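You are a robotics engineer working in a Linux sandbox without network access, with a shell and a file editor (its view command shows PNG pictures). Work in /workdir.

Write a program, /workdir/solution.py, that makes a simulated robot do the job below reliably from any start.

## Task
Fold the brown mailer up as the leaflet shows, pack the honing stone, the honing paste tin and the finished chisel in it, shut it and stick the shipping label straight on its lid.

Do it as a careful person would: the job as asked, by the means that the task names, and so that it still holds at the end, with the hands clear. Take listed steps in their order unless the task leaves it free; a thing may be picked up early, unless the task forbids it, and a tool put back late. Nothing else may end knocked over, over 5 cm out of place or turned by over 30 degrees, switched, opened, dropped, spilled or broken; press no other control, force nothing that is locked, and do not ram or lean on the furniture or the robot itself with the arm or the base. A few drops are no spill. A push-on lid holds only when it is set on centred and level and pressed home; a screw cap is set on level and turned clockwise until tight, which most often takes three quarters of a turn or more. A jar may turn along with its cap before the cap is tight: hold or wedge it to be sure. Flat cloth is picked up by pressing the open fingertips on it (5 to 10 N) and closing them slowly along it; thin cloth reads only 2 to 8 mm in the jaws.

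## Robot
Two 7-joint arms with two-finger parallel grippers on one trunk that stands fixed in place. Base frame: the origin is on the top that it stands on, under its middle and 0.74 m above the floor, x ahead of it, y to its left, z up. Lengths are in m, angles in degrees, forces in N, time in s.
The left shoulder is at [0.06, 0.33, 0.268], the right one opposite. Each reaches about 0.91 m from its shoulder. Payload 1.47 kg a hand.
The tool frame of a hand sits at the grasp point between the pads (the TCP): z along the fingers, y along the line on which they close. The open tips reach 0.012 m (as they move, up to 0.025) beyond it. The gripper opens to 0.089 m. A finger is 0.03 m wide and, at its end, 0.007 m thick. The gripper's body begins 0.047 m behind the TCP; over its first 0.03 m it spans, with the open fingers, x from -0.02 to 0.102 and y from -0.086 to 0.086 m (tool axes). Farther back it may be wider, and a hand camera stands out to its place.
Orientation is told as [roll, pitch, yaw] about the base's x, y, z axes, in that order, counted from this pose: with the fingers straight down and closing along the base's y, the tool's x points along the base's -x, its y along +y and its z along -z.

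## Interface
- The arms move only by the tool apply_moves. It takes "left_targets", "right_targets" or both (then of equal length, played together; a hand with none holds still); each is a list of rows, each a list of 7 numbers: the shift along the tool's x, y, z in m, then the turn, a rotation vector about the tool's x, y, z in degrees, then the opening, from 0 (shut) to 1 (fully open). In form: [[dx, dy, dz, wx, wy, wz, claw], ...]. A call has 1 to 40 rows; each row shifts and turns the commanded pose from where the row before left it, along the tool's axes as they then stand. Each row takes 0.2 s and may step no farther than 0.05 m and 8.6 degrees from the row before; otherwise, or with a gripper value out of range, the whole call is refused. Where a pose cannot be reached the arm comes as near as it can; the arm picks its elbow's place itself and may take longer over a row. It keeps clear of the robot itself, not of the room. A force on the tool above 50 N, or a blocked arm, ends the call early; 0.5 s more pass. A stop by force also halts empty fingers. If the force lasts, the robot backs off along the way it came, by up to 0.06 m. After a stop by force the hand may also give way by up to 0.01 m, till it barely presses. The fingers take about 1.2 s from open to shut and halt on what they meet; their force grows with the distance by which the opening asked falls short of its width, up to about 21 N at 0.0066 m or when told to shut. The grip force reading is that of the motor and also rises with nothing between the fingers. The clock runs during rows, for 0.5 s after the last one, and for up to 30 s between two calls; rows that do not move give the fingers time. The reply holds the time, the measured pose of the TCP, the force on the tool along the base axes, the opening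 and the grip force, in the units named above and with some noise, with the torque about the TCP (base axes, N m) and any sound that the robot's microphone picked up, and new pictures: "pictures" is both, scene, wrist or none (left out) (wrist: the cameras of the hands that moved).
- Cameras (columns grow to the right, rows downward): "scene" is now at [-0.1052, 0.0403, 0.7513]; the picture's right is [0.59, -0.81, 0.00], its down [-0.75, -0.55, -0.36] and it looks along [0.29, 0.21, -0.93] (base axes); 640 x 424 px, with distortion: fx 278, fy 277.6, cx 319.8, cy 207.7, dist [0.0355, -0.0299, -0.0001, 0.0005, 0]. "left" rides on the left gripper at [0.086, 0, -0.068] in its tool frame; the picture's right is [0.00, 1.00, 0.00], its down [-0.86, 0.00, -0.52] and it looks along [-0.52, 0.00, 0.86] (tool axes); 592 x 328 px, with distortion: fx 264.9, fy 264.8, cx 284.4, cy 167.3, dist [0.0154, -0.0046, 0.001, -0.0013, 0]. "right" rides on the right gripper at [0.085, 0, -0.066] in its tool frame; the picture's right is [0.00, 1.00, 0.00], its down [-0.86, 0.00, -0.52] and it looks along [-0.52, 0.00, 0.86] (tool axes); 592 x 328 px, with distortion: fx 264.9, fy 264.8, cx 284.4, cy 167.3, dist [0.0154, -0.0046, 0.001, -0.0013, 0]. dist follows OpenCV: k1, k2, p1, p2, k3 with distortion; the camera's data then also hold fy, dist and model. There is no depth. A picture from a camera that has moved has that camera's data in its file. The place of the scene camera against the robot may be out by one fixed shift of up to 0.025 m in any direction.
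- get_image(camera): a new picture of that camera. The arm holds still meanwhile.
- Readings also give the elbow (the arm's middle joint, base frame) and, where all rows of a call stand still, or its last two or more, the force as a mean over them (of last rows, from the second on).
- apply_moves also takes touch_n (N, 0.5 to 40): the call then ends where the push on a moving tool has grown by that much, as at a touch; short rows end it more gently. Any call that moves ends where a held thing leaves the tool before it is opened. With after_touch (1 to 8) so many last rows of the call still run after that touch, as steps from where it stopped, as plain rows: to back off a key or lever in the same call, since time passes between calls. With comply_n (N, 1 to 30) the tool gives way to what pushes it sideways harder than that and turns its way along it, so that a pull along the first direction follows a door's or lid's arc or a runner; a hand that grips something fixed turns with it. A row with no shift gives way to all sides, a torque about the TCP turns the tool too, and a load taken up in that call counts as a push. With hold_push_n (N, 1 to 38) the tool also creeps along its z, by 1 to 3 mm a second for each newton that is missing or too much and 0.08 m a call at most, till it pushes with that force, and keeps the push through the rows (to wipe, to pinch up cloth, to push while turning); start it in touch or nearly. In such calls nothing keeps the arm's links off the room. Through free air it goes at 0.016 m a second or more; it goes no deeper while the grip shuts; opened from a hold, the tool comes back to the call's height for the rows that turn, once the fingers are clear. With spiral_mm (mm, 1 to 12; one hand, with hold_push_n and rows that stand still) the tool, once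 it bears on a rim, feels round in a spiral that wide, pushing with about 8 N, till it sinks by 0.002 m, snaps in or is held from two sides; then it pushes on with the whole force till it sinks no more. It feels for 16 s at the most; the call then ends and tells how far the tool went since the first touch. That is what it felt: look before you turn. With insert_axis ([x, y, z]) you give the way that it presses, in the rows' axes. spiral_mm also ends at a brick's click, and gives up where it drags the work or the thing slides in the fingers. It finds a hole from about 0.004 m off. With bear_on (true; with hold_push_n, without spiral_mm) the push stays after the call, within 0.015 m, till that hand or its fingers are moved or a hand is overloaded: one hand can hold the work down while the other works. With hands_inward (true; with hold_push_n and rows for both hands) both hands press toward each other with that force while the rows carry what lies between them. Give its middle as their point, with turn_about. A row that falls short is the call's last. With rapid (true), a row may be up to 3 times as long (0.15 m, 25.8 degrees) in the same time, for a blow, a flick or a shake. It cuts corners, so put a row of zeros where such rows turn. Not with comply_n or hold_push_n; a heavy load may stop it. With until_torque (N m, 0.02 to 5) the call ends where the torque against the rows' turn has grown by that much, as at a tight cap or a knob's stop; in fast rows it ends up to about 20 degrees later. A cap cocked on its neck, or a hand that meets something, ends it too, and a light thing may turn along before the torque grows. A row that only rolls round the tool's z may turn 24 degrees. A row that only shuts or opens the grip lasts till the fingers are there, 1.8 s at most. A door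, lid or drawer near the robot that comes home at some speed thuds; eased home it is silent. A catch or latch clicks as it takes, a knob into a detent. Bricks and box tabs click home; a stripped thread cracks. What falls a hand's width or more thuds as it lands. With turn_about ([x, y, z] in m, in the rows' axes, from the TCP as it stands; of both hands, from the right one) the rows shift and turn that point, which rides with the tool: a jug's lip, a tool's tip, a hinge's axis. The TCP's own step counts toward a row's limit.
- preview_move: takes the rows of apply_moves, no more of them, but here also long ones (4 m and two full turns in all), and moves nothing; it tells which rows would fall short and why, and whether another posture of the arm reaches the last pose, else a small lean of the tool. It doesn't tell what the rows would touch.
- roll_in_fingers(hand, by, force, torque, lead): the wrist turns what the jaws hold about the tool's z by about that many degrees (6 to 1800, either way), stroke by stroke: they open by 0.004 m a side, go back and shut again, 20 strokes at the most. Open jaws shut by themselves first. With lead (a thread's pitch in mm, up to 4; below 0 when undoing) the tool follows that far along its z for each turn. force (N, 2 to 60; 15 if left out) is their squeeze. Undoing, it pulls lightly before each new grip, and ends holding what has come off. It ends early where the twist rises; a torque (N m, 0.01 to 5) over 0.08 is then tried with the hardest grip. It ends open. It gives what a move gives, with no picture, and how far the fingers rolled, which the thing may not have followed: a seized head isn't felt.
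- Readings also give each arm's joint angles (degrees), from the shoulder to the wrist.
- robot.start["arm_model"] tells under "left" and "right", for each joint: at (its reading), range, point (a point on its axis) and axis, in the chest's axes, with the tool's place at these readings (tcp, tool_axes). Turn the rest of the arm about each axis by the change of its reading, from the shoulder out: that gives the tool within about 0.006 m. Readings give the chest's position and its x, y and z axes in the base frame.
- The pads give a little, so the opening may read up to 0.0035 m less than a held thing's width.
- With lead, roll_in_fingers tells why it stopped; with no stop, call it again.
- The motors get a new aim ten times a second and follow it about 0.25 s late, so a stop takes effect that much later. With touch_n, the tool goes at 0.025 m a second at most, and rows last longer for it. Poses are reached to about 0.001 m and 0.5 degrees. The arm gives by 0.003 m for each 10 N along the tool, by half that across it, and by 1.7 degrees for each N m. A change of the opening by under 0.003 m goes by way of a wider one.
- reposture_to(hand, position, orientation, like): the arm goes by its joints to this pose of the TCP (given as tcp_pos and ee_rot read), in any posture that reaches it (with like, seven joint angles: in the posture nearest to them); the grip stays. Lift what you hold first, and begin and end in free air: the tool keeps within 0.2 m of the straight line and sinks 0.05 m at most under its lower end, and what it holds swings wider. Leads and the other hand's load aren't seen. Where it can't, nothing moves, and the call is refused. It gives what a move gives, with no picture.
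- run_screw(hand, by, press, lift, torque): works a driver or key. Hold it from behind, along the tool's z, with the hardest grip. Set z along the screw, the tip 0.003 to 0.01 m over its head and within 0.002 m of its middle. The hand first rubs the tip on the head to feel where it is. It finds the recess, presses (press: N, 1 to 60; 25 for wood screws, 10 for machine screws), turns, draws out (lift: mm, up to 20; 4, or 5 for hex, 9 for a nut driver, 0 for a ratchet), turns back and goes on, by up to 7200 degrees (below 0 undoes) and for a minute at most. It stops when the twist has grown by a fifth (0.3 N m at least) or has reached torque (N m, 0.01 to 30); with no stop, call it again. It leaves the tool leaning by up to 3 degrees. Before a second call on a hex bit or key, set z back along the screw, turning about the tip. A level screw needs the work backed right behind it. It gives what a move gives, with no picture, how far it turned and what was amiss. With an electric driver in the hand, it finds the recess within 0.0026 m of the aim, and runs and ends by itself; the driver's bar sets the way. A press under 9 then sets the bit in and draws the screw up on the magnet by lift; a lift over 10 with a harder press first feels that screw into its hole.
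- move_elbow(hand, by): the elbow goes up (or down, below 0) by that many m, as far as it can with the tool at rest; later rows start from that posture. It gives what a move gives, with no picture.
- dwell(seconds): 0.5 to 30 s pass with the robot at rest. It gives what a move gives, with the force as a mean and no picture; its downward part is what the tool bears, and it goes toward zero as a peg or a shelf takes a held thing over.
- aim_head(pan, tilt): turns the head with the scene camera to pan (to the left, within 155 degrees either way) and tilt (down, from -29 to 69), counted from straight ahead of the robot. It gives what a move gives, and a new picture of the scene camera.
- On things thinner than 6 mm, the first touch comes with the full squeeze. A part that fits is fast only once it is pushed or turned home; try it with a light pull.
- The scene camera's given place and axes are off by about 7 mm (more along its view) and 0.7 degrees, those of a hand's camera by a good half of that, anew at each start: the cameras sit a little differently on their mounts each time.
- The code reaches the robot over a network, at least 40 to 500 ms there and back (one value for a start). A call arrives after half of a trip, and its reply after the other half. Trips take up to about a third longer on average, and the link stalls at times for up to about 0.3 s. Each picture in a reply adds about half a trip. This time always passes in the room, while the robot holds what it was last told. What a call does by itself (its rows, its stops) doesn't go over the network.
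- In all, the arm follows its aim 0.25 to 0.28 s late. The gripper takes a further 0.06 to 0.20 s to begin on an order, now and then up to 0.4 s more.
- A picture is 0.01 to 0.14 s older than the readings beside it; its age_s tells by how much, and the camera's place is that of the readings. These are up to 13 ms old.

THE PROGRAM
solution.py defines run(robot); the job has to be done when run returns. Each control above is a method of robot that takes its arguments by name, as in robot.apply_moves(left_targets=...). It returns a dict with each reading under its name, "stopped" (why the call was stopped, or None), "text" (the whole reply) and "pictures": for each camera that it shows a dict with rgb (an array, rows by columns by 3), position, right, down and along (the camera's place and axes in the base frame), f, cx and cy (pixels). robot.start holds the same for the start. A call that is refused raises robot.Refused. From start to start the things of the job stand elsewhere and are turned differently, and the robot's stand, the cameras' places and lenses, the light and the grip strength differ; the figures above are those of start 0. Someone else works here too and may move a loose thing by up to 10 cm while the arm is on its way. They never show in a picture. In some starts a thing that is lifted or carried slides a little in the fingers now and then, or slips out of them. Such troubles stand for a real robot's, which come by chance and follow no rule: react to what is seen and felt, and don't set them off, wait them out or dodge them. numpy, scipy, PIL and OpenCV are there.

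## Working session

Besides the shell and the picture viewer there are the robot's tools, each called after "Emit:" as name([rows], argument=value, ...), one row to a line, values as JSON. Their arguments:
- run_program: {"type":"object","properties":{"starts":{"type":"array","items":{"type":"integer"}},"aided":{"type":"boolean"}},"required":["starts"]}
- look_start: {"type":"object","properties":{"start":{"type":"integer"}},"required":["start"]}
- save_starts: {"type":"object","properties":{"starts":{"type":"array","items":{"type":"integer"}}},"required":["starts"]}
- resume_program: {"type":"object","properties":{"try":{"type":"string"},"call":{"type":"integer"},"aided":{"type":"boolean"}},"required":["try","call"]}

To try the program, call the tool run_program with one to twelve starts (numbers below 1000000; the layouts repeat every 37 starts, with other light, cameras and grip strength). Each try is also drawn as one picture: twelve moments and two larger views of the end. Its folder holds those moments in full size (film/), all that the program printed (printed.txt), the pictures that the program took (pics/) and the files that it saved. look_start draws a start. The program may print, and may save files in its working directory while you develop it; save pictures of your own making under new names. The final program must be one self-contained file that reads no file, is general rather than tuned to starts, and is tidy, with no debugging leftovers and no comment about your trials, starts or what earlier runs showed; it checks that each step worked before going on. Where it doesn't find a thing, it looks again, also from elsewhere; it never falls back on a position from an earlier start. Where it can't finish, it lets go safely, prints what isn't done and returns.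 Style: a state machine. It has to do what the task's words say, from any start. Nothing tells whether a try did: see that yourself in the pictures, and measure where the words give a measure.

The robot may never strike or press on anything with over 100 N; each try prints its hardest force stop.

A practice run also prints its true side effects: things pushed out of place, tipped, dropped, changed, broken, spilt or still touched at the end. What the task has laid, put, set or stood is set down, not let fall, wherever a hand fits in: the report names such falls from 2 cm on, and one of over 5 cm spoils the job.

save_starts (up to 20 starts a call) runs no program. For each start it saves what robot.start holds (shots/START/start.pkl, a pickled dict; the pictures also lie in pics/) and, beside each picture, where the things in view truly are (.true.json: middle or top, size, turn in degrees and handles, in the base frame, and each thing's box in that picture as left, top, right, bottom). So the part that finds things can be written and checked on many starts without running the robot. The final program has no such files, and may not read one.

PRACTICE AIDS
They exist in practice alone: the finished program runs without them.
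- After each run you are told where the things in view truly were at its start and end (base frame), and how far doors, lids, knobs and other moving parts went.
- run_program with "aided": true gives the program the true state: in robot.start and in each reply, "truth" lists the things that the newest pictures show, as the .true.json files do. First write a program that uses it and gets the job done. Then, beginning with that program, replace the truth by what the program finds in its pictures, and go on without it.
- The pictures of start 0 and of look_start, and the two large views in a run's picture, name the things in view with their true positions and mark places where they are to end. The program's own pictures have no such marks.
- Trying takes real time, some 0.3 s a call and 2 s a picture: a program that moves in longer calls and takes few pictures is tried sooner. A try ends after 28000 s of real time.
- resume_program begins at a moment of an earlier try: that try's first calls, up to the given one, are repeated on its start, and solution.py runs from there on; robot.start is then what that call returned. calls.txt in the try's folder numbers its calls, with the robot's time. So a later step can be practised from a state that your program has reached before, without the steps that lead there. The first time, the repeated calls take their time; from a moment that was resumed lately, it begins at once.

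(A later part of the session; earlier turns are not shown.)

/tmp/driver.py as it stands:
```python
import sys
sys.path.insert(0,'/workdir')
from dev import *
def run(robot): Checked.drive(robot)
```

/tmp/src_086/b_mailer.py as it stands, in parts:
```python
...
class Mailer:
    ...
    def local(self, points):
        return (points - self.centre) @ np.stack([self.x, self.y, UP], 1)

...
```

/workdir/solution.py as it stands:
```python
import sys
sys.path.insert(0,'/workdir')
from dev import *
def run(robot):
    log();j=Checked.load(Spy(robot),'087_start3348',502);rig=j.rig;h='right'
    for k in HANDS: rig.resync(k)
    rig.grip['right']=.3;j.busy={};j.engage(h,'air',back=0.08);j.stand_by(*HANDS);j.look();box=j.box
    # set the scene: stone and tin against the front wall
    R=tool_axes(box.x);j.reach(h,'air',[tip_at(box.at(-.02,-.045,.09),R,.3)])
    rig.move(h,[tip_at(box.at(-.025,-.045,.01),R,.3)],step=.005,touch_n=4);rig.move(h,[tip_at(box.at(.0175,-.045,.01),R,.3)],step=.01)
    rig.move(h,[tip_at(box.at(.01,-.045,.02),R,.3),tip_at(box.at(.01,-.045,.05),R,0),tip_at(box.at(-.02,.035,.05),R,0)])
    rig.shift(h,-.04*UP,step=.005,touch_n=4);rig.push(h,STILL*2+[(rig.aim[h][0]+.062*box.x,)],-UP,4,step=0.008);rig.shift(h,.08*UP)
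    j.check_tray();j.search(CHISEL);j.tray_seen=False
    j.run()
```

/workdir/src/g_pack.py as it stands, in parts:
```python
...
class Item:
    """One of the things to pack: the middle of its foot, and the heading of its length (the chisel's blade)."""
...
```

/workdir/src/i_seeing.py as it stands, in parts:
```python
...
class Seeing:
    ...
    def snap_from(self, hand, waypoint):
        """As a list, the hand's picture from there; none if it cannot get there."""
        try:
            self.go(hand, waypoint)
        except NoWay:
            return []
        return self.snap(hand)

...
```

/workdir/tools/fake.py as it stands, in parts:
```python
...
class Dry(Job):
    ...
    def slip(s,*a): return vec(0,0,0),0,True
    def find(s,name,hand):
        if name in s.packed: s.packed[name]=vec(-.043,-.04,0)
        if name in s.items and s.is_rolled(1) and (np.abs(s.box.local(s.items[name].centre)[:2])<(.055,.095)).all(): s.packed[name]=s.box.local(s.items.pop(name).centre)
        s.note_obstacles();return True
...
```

```bash
cd /workdir; for s in 1125 1131; do n=$(grep -n "passed its limit" runs/080_start$s/log.txt | head -1 | cut -d: -f1); sed -n $((n-12)),$((n+1))p runs/080_start$s/log.txt | grep -v snap | sed -E "s/array//g; s/w=0\.[0-9]//g; s/<raise_front_wall:[0-9]+//" | cut -c1-215; echo; done; sed -n 281,311p runs/085_start2246/log.txt | grep -v snap | sed -E "s/array//g; s/w=[0-9.]+//g; s/'[-+](front|back) ear': [-0-9.]+,? ?//g; s/<act:[0-9]+//" | cut -c1-200
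```

```text
#53 101s push:281<press:292  r[219.3 202.7  28.8] F=[-5.3, 1.2, 24.7]  {}[([0.237, 0.202, 0.002], 74.0, 0)] 
LOOK 11 0.5s ( 0.8,-0.8, 0.1)  {} 
#57 105s swing:172<travel:163 reposture_to l[385.4 187.6  81.9] F=[-0.4, -0.7, 0.1] w=37.3 r[219.4 202.7  28.8] F=[-5.9, 1.4, 23.8]  {}[([0.237, 0.202, 0.002], 74.0, 0)] 
#58 106s travel:165<go:44  l[386.3 187.1  37.5] F=[0.3, -0.1, 0.6]  r[219.4 202.7  28.8] F=[-4.9, 1.2, 24.8]  {}[([0.237, 0.202, 0.002], 74.0, 0)] 
#59 108s pry:19  l[385.3 187.5  23.1] F=[-0.8, 0.0, 1.1]  r[219.4 202.7  28.8] F=[-5.3, 1.6, 24.1]  {}[([0.237, 0.202, 0.002], 74.0, 0)] 
#60 110s pry:24  l[379.3 189.1  24.6] F=[0.5, -0.6, -0.7]  r[219.5 202.7  28.8] F=[-5.6, 1.1, 24.4]  {}[([0.237, 0.202, 0.002], 74.0, 0)] stopped in row 6 (left hand): touch
#61 111s pry:24  l[379.6 189.1  24.5] F=[-0.9, 1.1, 2.6]  r[219.5 202.7  28.8] F=[-5.3, 0.9, 24.6]  {}[([0.237, 0.202, 0.002], 74.0, 0)] stopped in row 2 (left hand): touch
#62 112s push:281<pry:30  l[378.  189.5  24.6] F=[6.6, -0.5, 6.1]  r[219.5 202.7  28.8] F=[-5.0, 1.3, 24.9]  {}[([0.237, 0.202, 0.002], 74.0, 0)] 
#63 114s push:281<pry:30  l[377.7 189.6  24.8] F=[13.4, -2.7, 2.1]  r[219.5 202.7  28.8] F=[-4.8, 1.1, 24.5]  {}[([0.237, 0.202, 0.002], 74.0, 0)] 
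#64 115s push:281<pry:32  l[377.4 190.5  27.2] F=[0.8, 0.3, 0.2]  {'front': 1.0}[([0.233, 0.202, 0.002], 75.0, 0)] stops so far: 1, the hardest at 50 N | stopped in row 3 (right hand): the force on the tool passed i
WHERE ['raise_front_wall:42', 'pry:32', 'push:281', 'move:126', 'together:122'] (np.int64(4), np.int64(5), ([0.02 , 0.008, 0.234, 0.091]), ([1, 0, 0, 1]))

#36 76s push:281<press:292  l[ 226.1 -295.2   28.7] F=[-3.9, -0.3, 26.1]  {}[([0.244, -0.301, 0.002], 83.0, 0)] 
LOOK 6 0.5s (-0.7, 0.2,-0.1)  {} 
#40 80s swing:172<travel:163 reposture_to l[ 226.1 -295.2   28.7] F=[-2.8, -0.1, 25.8]  r[ 383.9 -346.4   67.1] F=[0.3, -0.8, -0.5] w=88.6 {}[([0.244, -0.301, 0.002], 83.0, 0)] 
#41 83s travel:165<go:44  l[ 226.1 -295.2   28.7] F=[-2.7, 0.7, 24.9]  r[ 385.4 -346.    37.7] F=[0.6, -0.4, -0.3]  {}[([0.244, -0.301, 0.002], 83.0, 0)] 
#42 84s pry:19  l[ 226.1 -295.2   28.7] F=[-4.2, 0.0, 25.5]  r[ 384.2 -346.9   23.5] F=[-0.7, -1.0, 0.7]  {}[([0.244, -0.301, 0.002], 83.0, 0)] 
#43 86s pry:24  l[ 226.1 -295.2   28.7] F=[-4.0, 0.3, 25.8]  r[ 379.  -345.8   24.6] F=[0.2, 0.5, 0.7]  {}[([0.244, -0.301, 0.002], 83.0, 0)] stopped in row 6 (right hand): touch
#44 88s pry:24  l[ 226.2 -295.2   28.7] F=[-4.0, -0.7, 25.3]  r[ 379.1 -345.9   24.4] F=[0.0, -0.7, 3.3]  {}[([0.244, -0.301, 0.002], 83.0, 0)] stopped in row 2 (right hand): touch
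#45 89s push:281<pry:30  l[ 226.2 -295.2   28.7] F=[-4.0, -0.8, 25.9]  r[ 378.6 -345.8   24.8] F=[8.0, -4.2, 0.8]  {}[([0.244, -0.301, 0.002], 83.0, 0)] 
#46 90s push:281<pry:30  l[ 226.1 -295.2   28.7] F=[-3.8, -0.8, 24.2]  r[ 378.1 -345.7   25.1] F=[13.6, -3.9, 0.8]  {}[([0.244, -0.301, 0.002], 83.0, 0)] 
#47 92s push:281<pry:32  r[ 376.3 -346.5   35.7] F=[-0.6, -0.3, 0.8]  {}[([0.241, -0.3, 0.002], 82.0, 0)] stops so far: 1, the hardest at 50 N | stopped in row 5 (left hand): the force on the tool passed its limit a
WHERE ['raise_front_wall:42', 'pry:32', 'push:281', 'move:126', 'together:122'] (np.int64(4), np.int64(5), ([0.022, 0.008, 0.087, 0.067]), ([1, 0, 1, 1]))

#229 398s swing:172<travel:163 reposture_to r[ 292.8 -153.8   51.7] F=[-0.1, 0.0, 0.6]  {'front': 88.6, 'back': 23.5}[([0.33, 0.043, 0.001], 79.0, 1)] 
#230 399s travel:165<go:44  r[ 292.7 -153.3   35.9] F=[0.2, -0.1, 0.8]  {'front': 88.5, 'back': 23.3}[([0.33, 0.043, 0.001], 79.0, 1)] 
#231 401s press:286<hold_down:69  r[ 293.3 -153.4   24.9] F=[-0.9, -1.0, 1.8]  {'front': 88.4, 'back': 23.2}[([0.33, 0.043, 0.001], 79.0, 1)] stopped in row 4 (right hand): touch
#232 402s push:281<press:288  r[ 292.8 -153.5   23.9] F=[-0.3, -2.3, 8.6]  {'front': 87.8, 'back': 23.2}[([0.33, 0.043, 0.002], 79.0, 0)] 
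#233 404s push:281<press:292  r[ 292.8 -153.7   23.7] F=[-3.0, 2.0, 16.1]  {'front': 87.7, 'back': 23.2}[([0.33, 0.043, 0.002], 79.0, 0)] 
#234 405s push:281<press:292  l[399.2  66.3  46.3] F=[-0.4, -0.8, 2.6]  r[ 292.9 -153.6   23.8] F=[-0.9, 0.5, 14.9]  {'front': 87.8, 'back': 23.2}[([0.33, 0.043, 0.002], 79.0, 0)] 
#235 407s set_grip:132<let_go:20  l[398.9  66.4  45.3] F=[0.0, -0.5, -0.5]  r[ 292.8 -153.6   23.7] F=[-0.4, 0.2, 16.8]  {'front': 87.7, 'back': 23.2}[([0.33, 0.043, 0.002], 79.0, 0)] 
#236 408s withdraw:139<let_go:22  l[408.5  92.7 110.7] F=[1.3, -0.4, 1.2]  r[ 292.8 -153.6   23.7] F=[-0.3, -1.5, 17.5]  {'front': 87.7, }[([0.33, 0.043, 0.002], 79.0, 0)] 
#237 410s swing:172<travel:163 reposture_to l[434.3 204.  307.6] F=[0.2, 0.0, 0.8]  r[ 292.8 -153.6   23.7] F=[0.0, -0.9, 18.1]  {'front': 87.7, 'back': 23.2, 'lid': 9.7, }[([0.33, 0.043, 0.002], 79.0
LOOK 35 0.7s (-0.7, 0.3,-0.0)  {} 
#241 415s swing:172<travel:163 reposture_to l[ 77.  146.4 155.6] F=[-0.8, -0.3, -1.0]  r[ 292.8 -153.6   23.7] F=[0.1, -0.8, 18.0]  {'lid': 9.7, '+lid wing': 1.4, 'front': 87.7}[([0.33, 0.043, 0.002],
#242 418s travel:165<go:44  l[78.7 -1.6 82.3] F=[0.0, -0.5, 0.2]  r[ 292.8 -153.5   23.7] F=[-0.8, -0.2, 17.1]  {'lid': 6.6, 'back': 12.5, 'front': 87.7}[([0.33, 0.043, 0.002], 79.0, 0)] left hand out
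#243 425s raise_back_wall:132  l[288.  -36.8  79.6] F=[-0.2, -0.7, -1.2]  r[ 292.8 -153.5   23.7] F=[0.1, -0.8, 17.8]  {'back': 16.5, 'front': 87.7, 'lid': 6.3}[([0.33, 0.043, 0.002], 79.0, 0)] 
#244 426s raise_back_wall:133  l[288.3 -35.5  62.5] F=[-0.3, -0.9, 0.6]  r[ 292.8 -153.5   23.7] F=[-0.5, -0.6, 17.9]  {'back': 16.5, 'front': 87.7, 'lid': 6.3}[([0.33, 0.043, 0.002], 79.0, 0)] 
#245 431s raise_back_wall:134  l[151.6 -55.2 155.4] F=[-0.3, 0.3, -0.4]  r[ 292.8 -153.5   23.7] F=[0.2, -0.4, 17.7]  {'lid': 6.3, 'back': 16.5, 'front': 87.7}[([0.33, 0.043, 0.002], 79.0, 0)] 
#246 433s withdraw:139<let_go:22  r[ 290.  -154.3   65.8] F=[-0.1, -0.2, 0.4]  {'lid': 6.6, 'back': 17.4, 'front': 87.7}[([0.328, 0.043, 0.012], 78.0, 9)] 
#247 434s raise_back_wall:136  l[131.4 -50.  155. ] F=[0.0, -0.8, 1.0]  {'lid': 6.6, 'front': 87.7, 'back': 17.4}[([0.328, 0.043, 0.012], 78.0, 9)] 
#248 437s swing:172<travel:163 reposture_to r[ 434.4 -116.3  307.7] F=[0.4, 0.2, -0.9]  {'lid': 6.6, 'back': 17.4, '+lid wing': 1.3}[([0.328, 0.043, 0.012], 78.0, 9)] 
#249 438s withdraw:139<let_go:22  l[131.3 -47.4 185.2] F=[0.4, -0.2, -0.9]  {'lid': 6.7, 'back': 17.4, '+lid wing': 1.3}[([0.328, 0.043, 0.012], 78.0, 9)] 
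#250 440s travel:158<stand_by:36  l[130.5 -47.9 199.8] F=[-0.3, 0.1, -0.3]  {'lid': 6.7, 'back': 17.4, 'front': 87.7}[([0.328, 0.043, 0.012], 78.0, 9)] 
#251 442s swing:172<travel:163 reposture_to l[ 170.  -108.4  307.2] F=[0.9, -0.1, -0.4]  {'front': 87.7, 'lid': 6.7, 'back': 17.4}[([0.328, 0.043, 0.012], 78.0, 9)] 
#252 444s swing:172<travel:163 reposture_to l[252.3 -11.5 226.6] F=[1.1, 0.0, -0.5]  {'front': 87.7, 'back': 17.4, 'lid': 6.7}[([0.328, 0.043, 0.012], 78.0, 9)] 
#253 446s swing:172<travel:163 reposture_to l[434.6 202.9 307.6] F=[0.4, 0.0, 0.1]  {'front': 87.7}[([0.328, 0.043, 0.012], 78.0, 9)] 
LOOK 36 5.2s ( 0.7, 0.7,-0.0) +be:6/0 {'back': 8, 'lid': 19} TIPPED
WHERE ['raise_back_wall:139', 'look:79'] (np.int64(5), np.int64(5), ([0.256, 0.279, 0.496, 0.168]), ([0, 0, 0, 0]))
```

```bash
cd /workdir; grep -E "^#(242|243) " runs/085_start2246/log.txt | sed -E 's/\{.*\}//' | cut -c1-420; grep -n "def back_path" -A22 src/c_paths.py; grep "^PLAN" runs/085_start2246/log.txt | head -1 | cut -c1-400; sed -n 438,452p runs/085_start2246/log.txt | grep -v snap | sed -E "s/array//g; s/w=[0-9.]+//g; s/'[-+](front|back) ear': [-0-9.]+,? ?//g; s/<act:[0-9]+//" | cut -c1-230; sed -n 1,150p src/f_room.py
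```

```text
#242 418s travel:165<go:44  l[78.7 -1.6 82.3] F=[0.0, -0.5, 0.2] w=0.0 r[ 292.8 -153.5   23.7] F=[-0.8, -0.2, 17.1] w=0.1 [([0.33, 0.043, 0.002], 79.0, 0)] left hand out of reach, approached as far as the arm can: row 5 (row 5: the arm would meet the robot's body; short by 0.004 m and 0.0 degrees)
#243 425s raise_back_wall:132<act:112  l[288.  -36.8  79.6] F=[-0.2, -0.7, -1.2] w=0.0 r[ 292.8 -153.5   23.7] F=[0.1, -0.8, 17.8] w=0.1 [([0.33, 0.043, 0.002], 79.0, 0)] 
76:def back_path(box, side):
77-    """A finger lifts the lid by that wing, and slides down it to lay the back wall over the base."""
78-    axes, rest, way = tool_axes(side * box.y), box.folds["back"], []
79-    for back, lid, reach, y in keyframes([(rest - 8, box.folds["lid"] - 3, 0.115, 0.131), ((rest + 85) / 2, 13, 0.146, 0.131),
80-                                          (85, 17, 0.15, 0.131), (107, 20, 0.14, 0.126), (120, 12, 0.1, 0.104),
81-                                          (131, 4, 0.066, 0.088), (142, 0, 0.054, 0.085)], 25):
82-        name = ("wing", side) if y > WING + 0.007 else "lid" if reach > WALL else "back"
83-        way.append(box.folded({"back": back, "lid": lid}).against(name, BACK - reach, y * side, axes))
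84-    return way
85-
86-
87-def holding(box, side, angle=FRONT_HELD, grip=0.0):
88-    """The hand on that side when it holds the front wall, at that angle, out of the other hand's way."""
89-    return tip_at(box.on("base", FRONT, 0.03 * side) + arc(box.x, angle, 0.024),
90-                  turn(box.y, 90 - angle) @ tool_axes(side * box.y, side * box.y, 22), grip)
91-
92-
93-def carrying_path(grip, box, goal):
94-    """A hand with that grip on the mailer slides it to goal."""
95-    return [moved(turned(grip, box.centre, turn(UP, (goal.facing - box.facing) * part)), (goal.centre - box.centre) * part)
96-            for part in np.linspace(0, 1, 6)]
97-
98-
PLAN 8.3 1 0 1 li(0.33,0.12,10,s-1,0.49) fr(0.31,0.12,-10,s-1,0.05) ba(0.33,0.04,-10,s-1,1.32) e(0.28,0.04,-20,s1,0.13) e(0.28,0.08,20,s-1,0.09) si(0.28,0.08,0,s1,0.16) w(0.26,0.24,-20,s1,0.32) w(0.28,0.24,0,s-1,0.49) tu(0.26,0.12,0,s1,0.33) fi(0.26,0.12,0,s1,0.11)
STEP ('raise_back_wall',) after call 353
LOOK 50 0.6s (-0.8, 0.7,-0.0)  {} 
#357 614s swing:172<travel:163 reposture_to l[129.5 -94.7 115. ] F=[-0.2, -0.2, 1.2]  r[ 309.5 -169.4   23.8] F=[0.4, -0.4, 16.7]  {'-lid wing': -1.5, 'lid': 7.4, 'tuck flap': 1.3, 'back': 19.1, 'front': 88.0, '+lid wing': 1.1}[([
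#358 615s swing:172<travel:163 reposture_to l[ 89.7 -68.4  77.9] F=[-0.3, 1.3, -0.5]  r[ 309.5 -169.4   23.8] F=[-0.6, -0.4, 17.4]  {'-lid wing': -1.8, 'tuck flap': 1.3, 'lid': 7.4, 'back': 13.9, 'front': 88.0, '+lid wing': 1.1}[(
#359 617s swing:172<travel:163 reposture_to l[ 80.2 -51.   51. ] F=[-1.4, -0.2, 1.1]  r[ 309.5 -169.4   23.8] F=[-0.6, -0.5, 16.6]  {'-lid wing': -1.6, 'tuck flap': 1.2, 'lid': 6.6, 'back': 9.2, 'front': 88.0, '+lid wing': 1.1}[([
#360 624s raise_back_wall:132  l[297.3 -43.4  79.7] F=[-0.8, -1.0, 2.3]  r[ 310.7 -169.8   23.7] F=[0.5, 0.3, 18.1]  {'-lid wing': 1.5, 'lid': 13.4, 'back': 125.7, 'front': 87.9, 'tuck flap': 1.0, '+lid wing': 1.1}[([0.342, 0.037,
#361 626s raise_back_wall:133  l[299.6 -42.2  65.3] F=[-1.4, 0.0, 6.7]  r[ 310.7 -169.8   23.7] F=[-0.1, -0.8, 17.3]  {'-lid wing': 1.5, 'back': 136.2, 'lid': 12.9, 'front': 87.9, 'tuck flap': 1.0, '+lid wing': 1.1}[([0.342, 0.037
#362 630s raise_back_wall:134  l[155.7 -65.1 151.1] F=[0.3, -0.5, -0.1]  r[ 310.7 -169.8   23.7] F=[0.2, -0.1, 18.6]  {'-lid wing': 1.5, 'tuck flap': 1.0, 'lid': 11.6, 'back': 67.2, 'front': 87.9, '+lid wing': 1.1}[([0.342, 0.037,
#363 631s withdraw:139<let_go:22  r[ 299.8 -202.4   55.9] F=[-0.7, 0.4, 0.2]  {'-lid wing': 1.5, 'tuck flap': 1.0, 'lid': 11.5, 'back': 66.9, 'front': 87.9, '+lid wing': 1.1}[([0.342, 0.036, 0.002], 79.0, 0)] 
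#364 632s raise_back_wall:136  l[137.9 -61.4 152.2] F=[0.1, 0.1, -0.2]  {'-lid wing': 1.5, 'tuck flap': 1.0, 'lid': 11.5, 'back': 66.9, 'front': 87.9, '+lid wing': 1.1}[([0.342, 0.036, 0.002], 79.0, 0)] 
#365 634s travel:158<stand_by:36  r[ 301.6 -282.6   96.4] F=[0.5, 0.2, -1.4]  {'-lid wing': 1.5, 'tuck flap': 1.0, 'lid': 11.5, 'back': 66.9, '+lid wing': 1.1, 'front': 87.9}[([0.342, 0.036, 0.002], 79.0, 0)] 
#366 636s swing:172<travel:163 reposture_to r[ 439.7 -121.   307.7] F=[0.4, -0.5, -0.2]  {'-lid wing': 1.5, 'tuck flap': 1.0, 'lid': 11.5, 'back': 66.9, '+lid wing': 1.1, 'front': 87.9}[([0.342, 0.036, 0.002], 79.0, 0)] 


# ---------------------------------------------------------------- finding room on the table

def stage_poses(stage, side, label_side):
    """For a mailer at the origin: the mailer, the points of it that must be on the table, and the most
    telling moments of that stage, each with the waypoints of one hand or both."""
    own, far, flat = near_hand(side), near_hand(-side), Mailer((0, 0), 0)
    if stage == "lift":
        moments = [{own: on_flat_lid(flat, side), far: base_lifted(flat, -side, tilt)} for tilt in (0, 90)]
        return flat.folded({"front": 65}), [(-0.04, 0.1), (-0.04, -0.1)], moments + [{far: on_front_wall(flat, -side, 102)}]
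    if stage in ("front", "back"):
        box, ahead = flat.folded(STARTED), 0.018 if stage == "front" else -0.01
        poses = front_path(box, side)[::16] if stage == "front" else back_path(box, side)[::8]
        feet = [(0.018, 0.19 * side), (ahead, 0.08 * side), (-0.02, 0)]
        return box, feet, [{own: on_flat_side(flat, side), far: pose} for pose in poses]
    if stage == "sides":
        box = flat.folded(EARS_IN)
        moments = [{far: on_back_ear(box, -side, 50, 0.33)}]
        moments += [{far: on_back_ear(box, -side, 84), own: pose} for pose in
                    lid_back_path(box.folded({"back": 84}), side)[::4] + [under_side(box, side)] + side_path(box, side)[18::18]]
        moments += [{own: on_side_wall(box, side), far: pose} for pose in [under_side(box, -side)] + side_path(box, -side)[18::18]]
        return box, [(0.02, 0.1), (0.02, -0.1)], moments
    if stage in ("tuck", ("wing", side)):
        box = flat.folded(TRAY)
        poses = [on_tuck(box, side, -6, 0), on_tuck(box, side, -52, 104)] if stage == "tuck" else [
            on_wing(box, side, 0, 0), on_wing(box, side, 6, 125), *pinch_path(box.folded({"lid": -1, ("wing", side): 62}), side)[::13]]
        return box, [(0.035, -0.105 * side), (0.01, 0.105 * side)], [{far: on_side_top(box, -side), own: pose} for pose in poses]
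    if stage == "finish":
        box = flat.folded(OPEN)
        way, stop = lowering_path(box, side), backstop(box, -side, 0.02)
        moments = [{own: way[0]}, {own: way[-1], far: moved(stop, 0.15 * UP)}]
        moments += [{own: pose, far: stop} for pose in (way[-1], on_lid(box, side, 0, 12, 0.65))]
        moments += [{near_hand(label_side): pose, near_hand(-label_side): on_laid_label(box, -label_side)}
                    for pose in (laying_path(box, label_side)[-1], off_label(box, label_side))]
        return box, [(0.05, 0.06), (0.05, -0.06)], moments
    box = flat.folded(WALLS_UP)
    back, front = ear_path(box, -1, side), ear_path(box, 1, side)
    moments = [{far: holding(box, -side), own: pose} for pose in [backed(back[0], 0.05), *back[::7], *front[::21]]]
    return box, [(0.03, 0)], moments


BLANK_STAGES = {"lift": SIDES, "front": SIDES, "back": SIDES, ("ears", 1): (1,), ("ears", -1): (-1,), "sides": SIDES}
STAGES = BLANK_STAGES | {("wing", 1): (1,), ("wing", -1): (-1,), "tuck": SIDES, "finish": SIDES}
SWAPS = {"front": 0.3, "back": 0.15}        # the cost of changing hands before these stages


def moving_costs(stage, first, second):
    """Of sliding the mailer between these poses before that stage; least where a hand holds it anyway."""
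    distances = np.linalg.norm((second - first) * vec(1, 1, 0.002), axis=-1)
    return 0.5 * distances + (distances > 0.001) * (0.3 if stage == "back" else 0.02 if stage in BLANK_STAGES else 0.15)


def costs_to_come(poses, costs):
    """For each stage and pose: the least that the stages after it will cost."""
    later, rest = {}, 0
    for stage in reversed(STAGES):
        later[stage], total = rest, costs[stage] + rest
        total = np.minimum(total, total.min(0) + SWAPS[stage]) if stage in SWAPS else total.min(0)
        rest = (total[..., None, :] + moving_costs(stage, poses[:, None], poses)).min(-1)
    return later


def overlaps(points, poses, others):
    """At which of its poses a thing with these points comes close to the others, as seen from above."""
    return spatial.cKDTree(points[:, :2]).query(seen_from(others, poses)[..., :2], distance_upper_bound=0.02)[0].min(1) < 0.02


class Room:
    """Works out where on the table each stage of the work is done, and where things can wait."""

    def feeder_points(self, front=0.05):
        """Points on the feeder, as far ahead as front: the label reaches beyond its body."""
        centre, facing = self.feeder
        top = spread(np.array([(front, 0.06), (front, -0.06), (-0.095, -0.06), (-0.095, 0.06)]), 0.015)
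        return np.vstack([np.c_[top, np.full(len(top), z)] for z in (0, -0.035, -0.07)]) @ turn(UP, facing).T + centre

    def standing_points(self):
        points = self.box.points()
        return points[points[:, 2] > 0.01]

    def note_obstacles(self):
        if self.places:
            self.rig.keep_off(self.box.points(), self.feeder_points(), *(item.points() for item in self.items.values()),
                              hard=self.feeder_points(0.017))
        else:
            self.rig.keep_off([(x, y, 0.09) for x in np.arange(0, 0.5, 0.04) for y in np.arange(-0.8, 0.8, 0.04)])

    def awkwardness(self, hand, waypoints, about, margin, swivel=0):
        """A cost for each waypoint, which is nought where the arm is at ease and has room; and the arm's balls."""
        arm = self.rig.arms[hand]
        joints, off = arm.natural(np.array([pose[0] for pose in waypoints]), np.array([pose[1] for pose in waypoints]), swivel)
        centres, radii = balls = arm.balls(joints, waypoints[0][2])
        gaps = (about.query(centres[:, :-UPPER_ARM_BALLS], distance_upper_bound=0.1)[0] - radii[:-UPPER_ARM_BALLS]).min(1)
        ease, wrist, elbow = arm.ease(joints, balls, self.rig.edge), np.degrees(joints[:, 5]), np.degrees(joints[:, 3])
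        costs = 10 * (off > 0.003) + 3 * np.maximum(0, 0.06 - ease) + 40 * np.maximum(0, 0.012 - ease) + 40 * np.maximum(0, margin - gaps)
        return costs + 0.01 * np.maximum(0, 15 - wrist) + np.interp(elbow, (15, 45, 70), (1.5, 0.1, 0)), balls

    def rate(self, stage, side, poses):
        """For each pose of the mailer: how awkward that stage would be there, and the points that it takes up
        just above the table."""
        box, feet, moments = stage_poses(stage, side, self.label_side)
        about, card = self.rig.surroundings(self.feeder_points()), box.points(0.03)
        turns = Rotation.from_euler("z", poses[:, 2:], degrees=True).as_matrix()
        costs = 40 * np.maximum(0, placed(np.c_[feet, np.zeros(len(feet))], poses)[..., 0].max(1) - self.table[0])
        costs += 40 * np.maximum(0, 0.015 - self.feeder_tree.query(placed(card, poses), distance_upper_bound=0.1)[0].min(1))
        costs += 40 * np.maximum(0, np.where(card[:, 2] < 0.05, 0.012, -0.005) - trunk_gap(placed(card, poses))).max(1)
        low, worst = [card[card[:, 2] < 0.035]], np.zeros(len(poses))
        for moment in moments:
            balls = []
            for hand, (place, axes, grip) in moment.items():
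                cost, hull = self.awkwardness(hand, [(at[0], rotation @ axes, grip) for at, rotation in zip(placed(place[None], poses), turns)],
                                              about, 0.015)
                worst, fingers = np.maximum(worst, cost), place + hand_points(grip)[::7] @ axes.T
                balls.append(hull)
                low.append(fingers[fingers[:, 2] < 0.035])
            if len(balls) == 2:
                links = [balls_gap((a[0][:, HAND_BALLS + 3:], a[1][HAND_BALLS + 3:]), b) for a, b in (balls, balls[::-1])]
                worst = np.maximum(worst, 30 * np.maximum(0, 0.003 - balls_gap(*balls)) + 8 * np.maximum(0, 0.05 - np.min(links, 0)))
        return costs + worst, np.vstack(low)

    def plan_places(self):
        """Picks the hand that takes the label, a place and a side for each stage, and the hands for the front wall."""
        fixed, self.feeder_tree = self.rig.surroundings(), spatial.cKDTree(self.feeder_points())
        reaching = {side: self.awkwardness(near_hand(side), [on_label(self.label, side, 5, 0, 0.2, out) for out in (0, 0.05)], fixed, 0.01)
                    for side in SIDES}
        self.label_side = min(SIDES, key=lambda side: reaching[side][0].max() - 0.05 * side)
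        starts = {side: min((self.rate_start(side, lean), lean) for lean in (0, 8, 14, 20, 26)) for side in SIDES}
        ahead = min(self.table[0] - 0.03, 0.39)
        poses = np.array([(x, y, facing) for x in {0.365, *np.minimum(ahead + vec(0.05, 0.025, 0, -0.025, -0.05, -0.08), 0.39)}
                          for y in np.arange(-0.24, 0.25, 0.04) if self.table[1] + 0.15 < y < self.table[2] - 0.15
                          for facing in range(-30, 31, 10)])
        costs, lows = {}, {}
        for stage, sides in STAGES.items():
            rated, lows[stage] = zip(*(self.rate(stage, side, poses) for side in sides))
            costs[stage] = np.array(rated) + 0.001 * np.abs(poses[:, 2])
        costs["lift"] += [[starts[-side][0]] for side in SIDES]
        centres, radii = reaching[self.label_side][1]
        shut = spatial.cKDTree(Mailer((0, 0), 0, SHUT).points(0.03))
        gaps = shut.query(seen_from(np.vstack(centres), poses), distance_upper_bound=0.1)[0] - np.tile(radii, 2)
        costs["finish"] += 30 * np.maximum(0, 0.02 - gaps.min(1))
        self.options = poses, costs, lows
        self.choose_places(list(STAGES))
        self.front_side = -self.places["lift"][1]
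        self.base_lean = starts[self.front_side][1]

    def change_place(self):
        """Gives up the place of the stage that is due, as an arm has found no room there."""
        stages, (poses, costs, _) = self.stages_left(), self.options
        if not self.astray(stages[0], strict=True):
```

```bash
cd /workdir; python - <<'E'
s=open('tools/fake.py').read()
s=s.replace("        if name in s.packed: s.packed[name]=vec(-.043,-.04,0)\n","")
s=s.replace("s.packed[name]=s.box.local(s.items.pop(name).centre)","s.packed[name]=Item(name,s.box.local(s.items.pop(name).centre),90);s.tray_seen=False")
s=s.replace("    def find(s,name,hand):","""    def snap_from(s,hand,w):
        try: s.go(hand,w)
        except NoWay: print('trouble: no view');return []
        return [1]
    def spot(s,name,P,doubtful=False):
        if name==STONE and ('push_stone_back',) in s.tries: s.packed[name]=Item(name,vec(-.043,-.04,0),90)
        return True
    def find(s,name,hand):""")
open('tools/fake.py','w').write(s)
E
cp /tmp/driver.py solution.py; (timeout 280 python tools/fake.py -q 0 3 5 26 32 21 2>&1 | cut -c1-200 | tail -12)
```

```text
    ok 32 771s robot, 22s cpu, swings 108 []
view 21 left -25
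view 21 left 100
GRIP finished chisel left 11.59
GRIP finished chisel right 0.1
    ok 21 782s robot, 10s cpu, swings 110 []
GRIP finished chisel left 1.32
GRIP finished chisel right 0.06
    26 ('pack', 'finished chisel') no free way was found for the right hand ['pack:250', 'shift_aside:239', 'go:49'] (np.int64(5), np.int64(5), array([ 0.155, -0.008,  0.062,  0.168]), array([0, 1, 1,
GRIP finished chisel left 1.32
GRIP finished chisel right 0.06
    ok 26 1044s robot, 90s cpu, swings 174 ['stone', 'e tin']
```

Emit:
run_program(starts=[4466,4458,4442,4461,4455,4464,4473,4441,4448,4453,4460,4476], aided=true)

```text
start 4466: the program ran to its end; ended at 1297 s after 916 calls; force stops 0; side effects: none; picture: runs/091_start4466/film.png
truly, at the start (base frame, m): brown mailer middle [0.213, 0.115, 0.002], turned 98.0 degrees; honing stone middle [0.261, -0.186, 0.009], turned 57.0 degrees; brown mailer inside top [0.209, 0.114, 0.003], turned 98.0 degrees; honing paste tin middle [0.274, -0.064, 0.012], turned 22.0 degrees; finished chisel middle [0.03, -0.206, 0.01], turned -34.0 degrees; brown mailer left front ear middle [0.321, -0.004, 0.002], turned to 0.0 degrees (shut 90.0, open 0.0); brown mailer right front ear middle [0.286, 0.258, 0.002], turned to -0.0 degrees (shut 90.0, open 0.0); brown mailer front wall middle [0.305, 0.127, 0.002], turned to 0.0 degrees (shut 90.0, open 0.0); brown mailer right inner wall middle [0.185, 0.322, 0.002], turned to 0.0 degrees (shut 90.0, open 0.0); brown mailer right wall top middle [0.19, 0.288, 0.002], turned to 0.0 degrees (shut 90.0, open 0.0); brown mailer right outer wall middle [0.194, 0.253, 0.002], turned to 0.0 degrees (shut 90.0, open 0.0); brown mailer left outer wall middle [0.231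, -0.024, 0.002], turned to -0.0 degrees (shut 90.0, open 0.0); brown mailer left wall top middle [0.236, -0.059, 0.002], turned to 0.0 degrees (shut 90.0, open 0.0); brown mailer left inner wall middle [0.24, -0.093, 0.002], turned to 0.0 degrees (shut 90.0, open 0.0); brown mailer right back ear middle [0.105, 0.234, 0.002], turned to 0.0 degrees (shut 90.0, open 0.0)
truly, at the end (base frame, m): brown mailer middle [0.242, 0.214, 0.002], turned 121.0 degrees; shipping label middle [0.229, 0.234, 0.064], turned 120.0 degrees; brown mailer left wall top middle [0.296, 0.124, 0.065], turned to 84.6 degrees (shut 90.0, open 0.0); brown mailer left outer wall middle [0.297, 0.121, 0.033], turned to 89.6 degrees (shut 90.0, open 0.0); brown mailer left lid wing middle [0.287, 0.128, 0.039], turned to 89.1 degrees (shut 90.0, open 0.0); brown mailer left inner wall middle [0.294, 0.127, 0.034], turned to 94.7 degrees (shut 90.0, open 0.0); brown mailer front wall middle [0.296, 0.246, 0.033], turned to 87.2 degrees (shut 90.0, open 0.0); brown mailer tuck flap middle [0.29, 0.243, 0.032], turned to 82.9 degrees (shut 90.0, open 0.0); brown mailer right wall top middle [0.188, 0.305, 0.065], turned to 84.6 degrees (shut 90.0, open 0.0); brown mailer right front ear middle [0.219, 0.323, 0.033], turned to 89.5 degrees (shut 90.0, open 0.0); brown mailer lid middle [0.237, 0.211, 0.062], turned to 96.1 degrees (shut 90.0, open 0.0); brown mailer right lid wing middle [0.187, 0.295, 0.039], turned to 89.1 degrees (shut 90.0, open 0.0); brown mailer right inner wall middle [0.19, 0.301, 0.034], turned to 94.7 degrees (shut 90.0, open 0.0); brown mailer right outer wall middle [0.186, 0.307, 0.033], turned to 89.6 degrees (shut 90.0, open 0.0); brown mailer back wall middle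 [0.187, 0.182, 0.033], turned to 86.1 degrees (shut 90.0, open 0.0); label feeder middle [0.119, 0.543, 0.038], turned 111.0 degrees
truly, parts that move: brown mailer left front ear turns from 90 (shut) to 0 (open) degrees: 0 at the start, -64.8 to 165.8 on the way, 89.5 at the end; brown mailer right front ear turns from 90 (shut) to 0 (open) degrees: -0 at the start, -64.8 to 165.9 on the way, 89.5 at the end; brown mailer front wall turns from 90 (shut) to 0 (open) degrees: 0 at the start, 0 to 160.8 on the way, 87.2 at the end; brown mailer right inner wall turns from 90 (shut) to 0 (open) degrees: 0 at the start, -0.7 to 106.5 on the way, 94.7 at the end; brown mailer right wall top turns from 90 (shut) to 0 (open) degrees: 0 at the start, -0.9 to 97.9 on the way, 84.6 at the end; brown mailer right outer wall turns from 90 (shut) to 0 (open) degrees: 0 at the start, 0 to 90.4 on the way, 89.6 at the end; brown mailer left outer wall turns from 90 (shut) to 0 (open) degrees: -0 at the start, -0.1 to 90.4 on the way, 89.6 at the end; brown mailer left wall top turns from 90 (shut) to 0 (open) degrees: 0 at the start, -0.8 to 97.6 on the way, 84.6 at the end
calls 916 cpu 136 trouble: the front wall did not come up | trouble: the mailer has tipped over backward | trouble: nothing was felt under the holding hand | trouble: the mailer has tipped over backward | trouble: nothing was felt under the holding hand | trouble: the mailer has tipped over backward | trouble: nothing was felt under the holding hand | trouble: no free way was found for the right hand

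start 4458: the program ran to its end; ended at 886 s after 599 calls; force stops 0; side effects: none; picture: runs/091_start4458/film.png
truly, at the start (base frame, m): brown mailer middle [0.225, 0.058, 0.002], turned 71.0 degrees; honing stone middle [0.287, -0.202, 0.009], turned -75.0 degrees; brown mailer inside top [0.221, 0.059, 0.003], turned 71.0 degrees; honing paste tin middle [0.282, -0.325, 0.009], turned 95.0 degrees; finished chisel middle [0.093, -0.174, 0.01], turned -20.0 degrees; brown mailer right front ear middle [0.355, 0.154, 0.002], turned to -0.0 degrees (shut 90.0, open 0.0); brown mailer right outer wall middle [0.27, 0.191, 0.002], turned to 0.0 degrees (shut 90.0, open 0.0); brown mailer right wall top middle [0.282, 0.224, 0.002], turned to 0.0 degrees (shut 90.0, open 0.0); brown mailer front wall middle [0.313, 0.028, 0.002], turned to 0.0 degrees (shut 90.0, open 0.0); brown mailer right inner wall middle [0.293, 0.256, 0.002], turned to 0.0 degrees (shut 90.0, open 0.0); brown mailer left front ear middle [0.269, -0.097, 0.002], turned to -0.0 degrees (shut 90.0, open 0.0); brown mailer right back ear middle [0.181, 0.213, 0.002], turned to 0.0 degrees (shut 90.0, open 0.0); brown mailer left outer wall middle [0.18, -0.074, 0.002], turned to 0.0 degrees (shut 90.0, open 0.0); brown mailer back wall middle [0.137, 0.088, 0.002], turned to -0.0 degrees (shut 90.0, open 0.0); brown mailer left wall top middle [0.169, -0.107, 0.002], turned to 0.0 degrees (shut 90.0, open 0.0); brown mailer left inner wall middle [0.158, -0.14, 0.002], turned to 0.0 degrees (shut 90.0, open 0.0)
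truly, at the end (base frame, m): shipping label middle [0.314, 0.186, 0.064], turned 91.0 degrees; brown mailer left wall top middle [0.318, 0.055, 0.065], turned to 84.0 degrees (shut 90.0, open 0.0); brown mailer right wall top middle [0.316, 0.266, 0.065], turned to 88.5 degrees (shut 90.0, open 0.0); brown mailer right front ear middle [0.351, 0.266, 0.033], turned to 89.5 degrees (shut 90.0, open 0.0); brown mailer left lid wing middle [0.314, 0.063, 0.039], turned to 89.1 degrees (shut 90.0, open 0.0); brown mailer right lid wing middle [0.311, 0.258, 0.039], turned to 89.1 degrees (shut 90.0, open 0.0); brown mailer left outer wall middle [0.319, 0.052, 0.033], turned to 89.6 degrees (shut 90.0, open 0.0); brown mailer left inner wall middle [0.318, 0.059, 0.034], turned to 95.3 degrees (shut 90.0, open 0.0); brown mailer right outer wall middle [0.316, 0.269, 0.033], turned to 89.5 degrees (shut 90.0, open 0.0); brown mailer right inner wall middle [0.316, 0.262, 0.034], turned to 90.9 degrees (shut 90.0, open 0.0); brown mailer lid middle [0.312, 0.161, 0.062], turned to 95.1 degrees (shut 90.0, open 0.0); brown mailer front wall middle [0.38, 0.161, 0.033], turned to 87.6 degrees (shut 90.0, open 0.0); brown mailer tuck flap middle [0.374, 0.161, 0.032], turned to 83.9 degrees (shut 90.0, open 0.0); brown mailer back wall middle [0.254, 0.16, 0.033], turned to 87.0 degrees (shut 90.0, open 0.0)
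truly, parts that move: brown mailer right front ear turns from 90 (shut) to 0 (open) degrees: -0 at the start, -68.3 to 167.3 on the way, 89.5 at the end; brown mailer right outer wall turns from 90 (shut) to 0 (open) degrees: 0 at the start, 0 to 90.4 on the way, 89.5 at the end; brown mailer right wall top turns from 90 (shut) to 0 (open) degrees: 0 at the start, 0 to 98.2 on the way, 88.5 at the end; brown mailer front wall turns from 90 (shut) to 0 (open) degrees: 0 at the start, 0 to 161.9 on the way, 87.6 at the end; brown mailer right inner wall turns from 90 (shut) to 0 (open) degrees: 0 at the start, 0 to 108.7 on the way, 90.9 at the end; brown mailer left front ear turns from 90 (shut) to 0 (open) degrees: -0 at the start, -68.3 to 165.8 on the way, 89.5 at the end; brown mailer right back ear turns from 90 (shut) to 0 (open) degrees: 0 at the start, -0.9 to 165 on the way, 89.5 at the end; brown mailer left outer wall turns from 90 (shut) to 0 (open) degrees: 0 at the start, -0.3 to 90.4 on the way, 89.6 at the end
calls 599 cpu 49

start 4442: the program ran to its end; ended at 791 s after 567 calls; force stops 0; side effects: none; picture: runs/091_start4442/film.png
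truly, at the start (base frame, m): brown mailer middle [0.287, 0.176, 0.002], turned 71.0 degrees; honing stone middle [0.407, -0.16, 0.009], turned -162.0 degrees; brown mailer inside top [0.283, 0.177, 0.003], turned 71.0 degrees; honing paste tin middle [0.166, -0.189, 0.009], turned 15.0 degrees; finished chisel middle [0.121, -0.09, 0.01], turned -174.0 degrees; shipping label middle [0.138, 0.534, 0.075], turned 94.0 degrees; brown mailer right inner wall middle [0.356, 0.373, 0.002], turned to 0.0 degrees (shut 90.0, open 0.0); brown mailer right front ear middle [0.417, 0.27, 0.002], turned to -0.0 degrees (shut 90.0, open 0.0); brown mailer right wall top middle [0.345, 0.341, 0.002], turned to 0.0 degrees (shut 90.0, open 0.0); brown mailer right outer wall middle [0.333, 0.308, 0.002], turned to 0.0 degrees (shut 90.0, open 0.0); brown mailer left front ear middle [0.329, 0.021, 0.002], turned to -0.0 degrees (shut 90.0, open 0.0); brown mailer right back ear middle [0.244, 0.331, 0.002], turned to 0.0 degrees (shut 90.0, open 0.0); brown mailer front wall middle [0.374, 0.145, 0.002], turned to 0.0 degrees (shut 90.0, open 0.0); brown mailer left outer wall middle [0.24, 0.044, 0.002], turned to 0.0 degrees (shut 90.0, open 0.0); brown mailer left wall top middle [0.229, 0.011, 0.002], turned to 0.0 degrees (shut 90.0, open 0.0); brown mailer left inner wall middle [0.217, -0.021, 0.002], turned to 0.0 degrees (shut 90.0, open 0.0)
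truly, at the end (base frame, m): shipping label middle [0.391, 0.188, 0.064], turned 92.0 degrees; brown mailer left wall top middle [0.398, 0.058, 0.065], turned to 84.4 degrees (shut 90.0, open 0.0); brown mailer right wall top middle [0.393, 0.269, 0.065], turned to 87.9 degrees (shut 90.0, open 0.0); brown mailer right front ear middle [0.429, 0.27, 0.033], turned to 89.5 degrees (shut 90.0, open 0.0); brown mailer left front ear middle [0.433, 0.059, 0.033], turned to 89.5 degrees (shut 90.0, open 0.0); brown mailer left lid wing middle [0.392, 0.066, 0.039], turned to 89.1 degrees (shut 90.0, open 0.0); brown mailer right lid wing middle [0.388, 0.261, 0.039], turned to 89.1 degrees (shut 90.0, open 0.0); brown mailer left outer wall middle [0.398, 0.055, 0.033], turned to 89.6 degrees (shut 90.0, open 0.0); brown mailer left inner wall middle [0.397, 0.062, 0.034], turned to 95.0 degrees (shut 90.0, open 0.0); brown mailer right outer wall middle [0.393, 0.272, 0.033], turned to 89.5 degrees (shut 90.0, open 0.0); brown mailer right inner wall middle [0.393, 0.265, 0.034], turned to 91.5 degrees (shut 90.0, open 0.0); brown mailer lid middle [0.39, 0.164, 0.062], turned to 95.5 degrees (shut 90.0, open 0.0); brown mailer front wall middle [0.458, 0.165, 0.033], turned to 87.4 degrees (shut 90.0, open 0.0); brown mailer tuck flap middle [0.452, 0.165, 0.032], turned to 83.5 degrees (shut 90.0, open 0.0); brown mailer back wall middle [0.332, 0.162, 0.033], turned to 86.6 degrees (shut 90.0, open 0.0)
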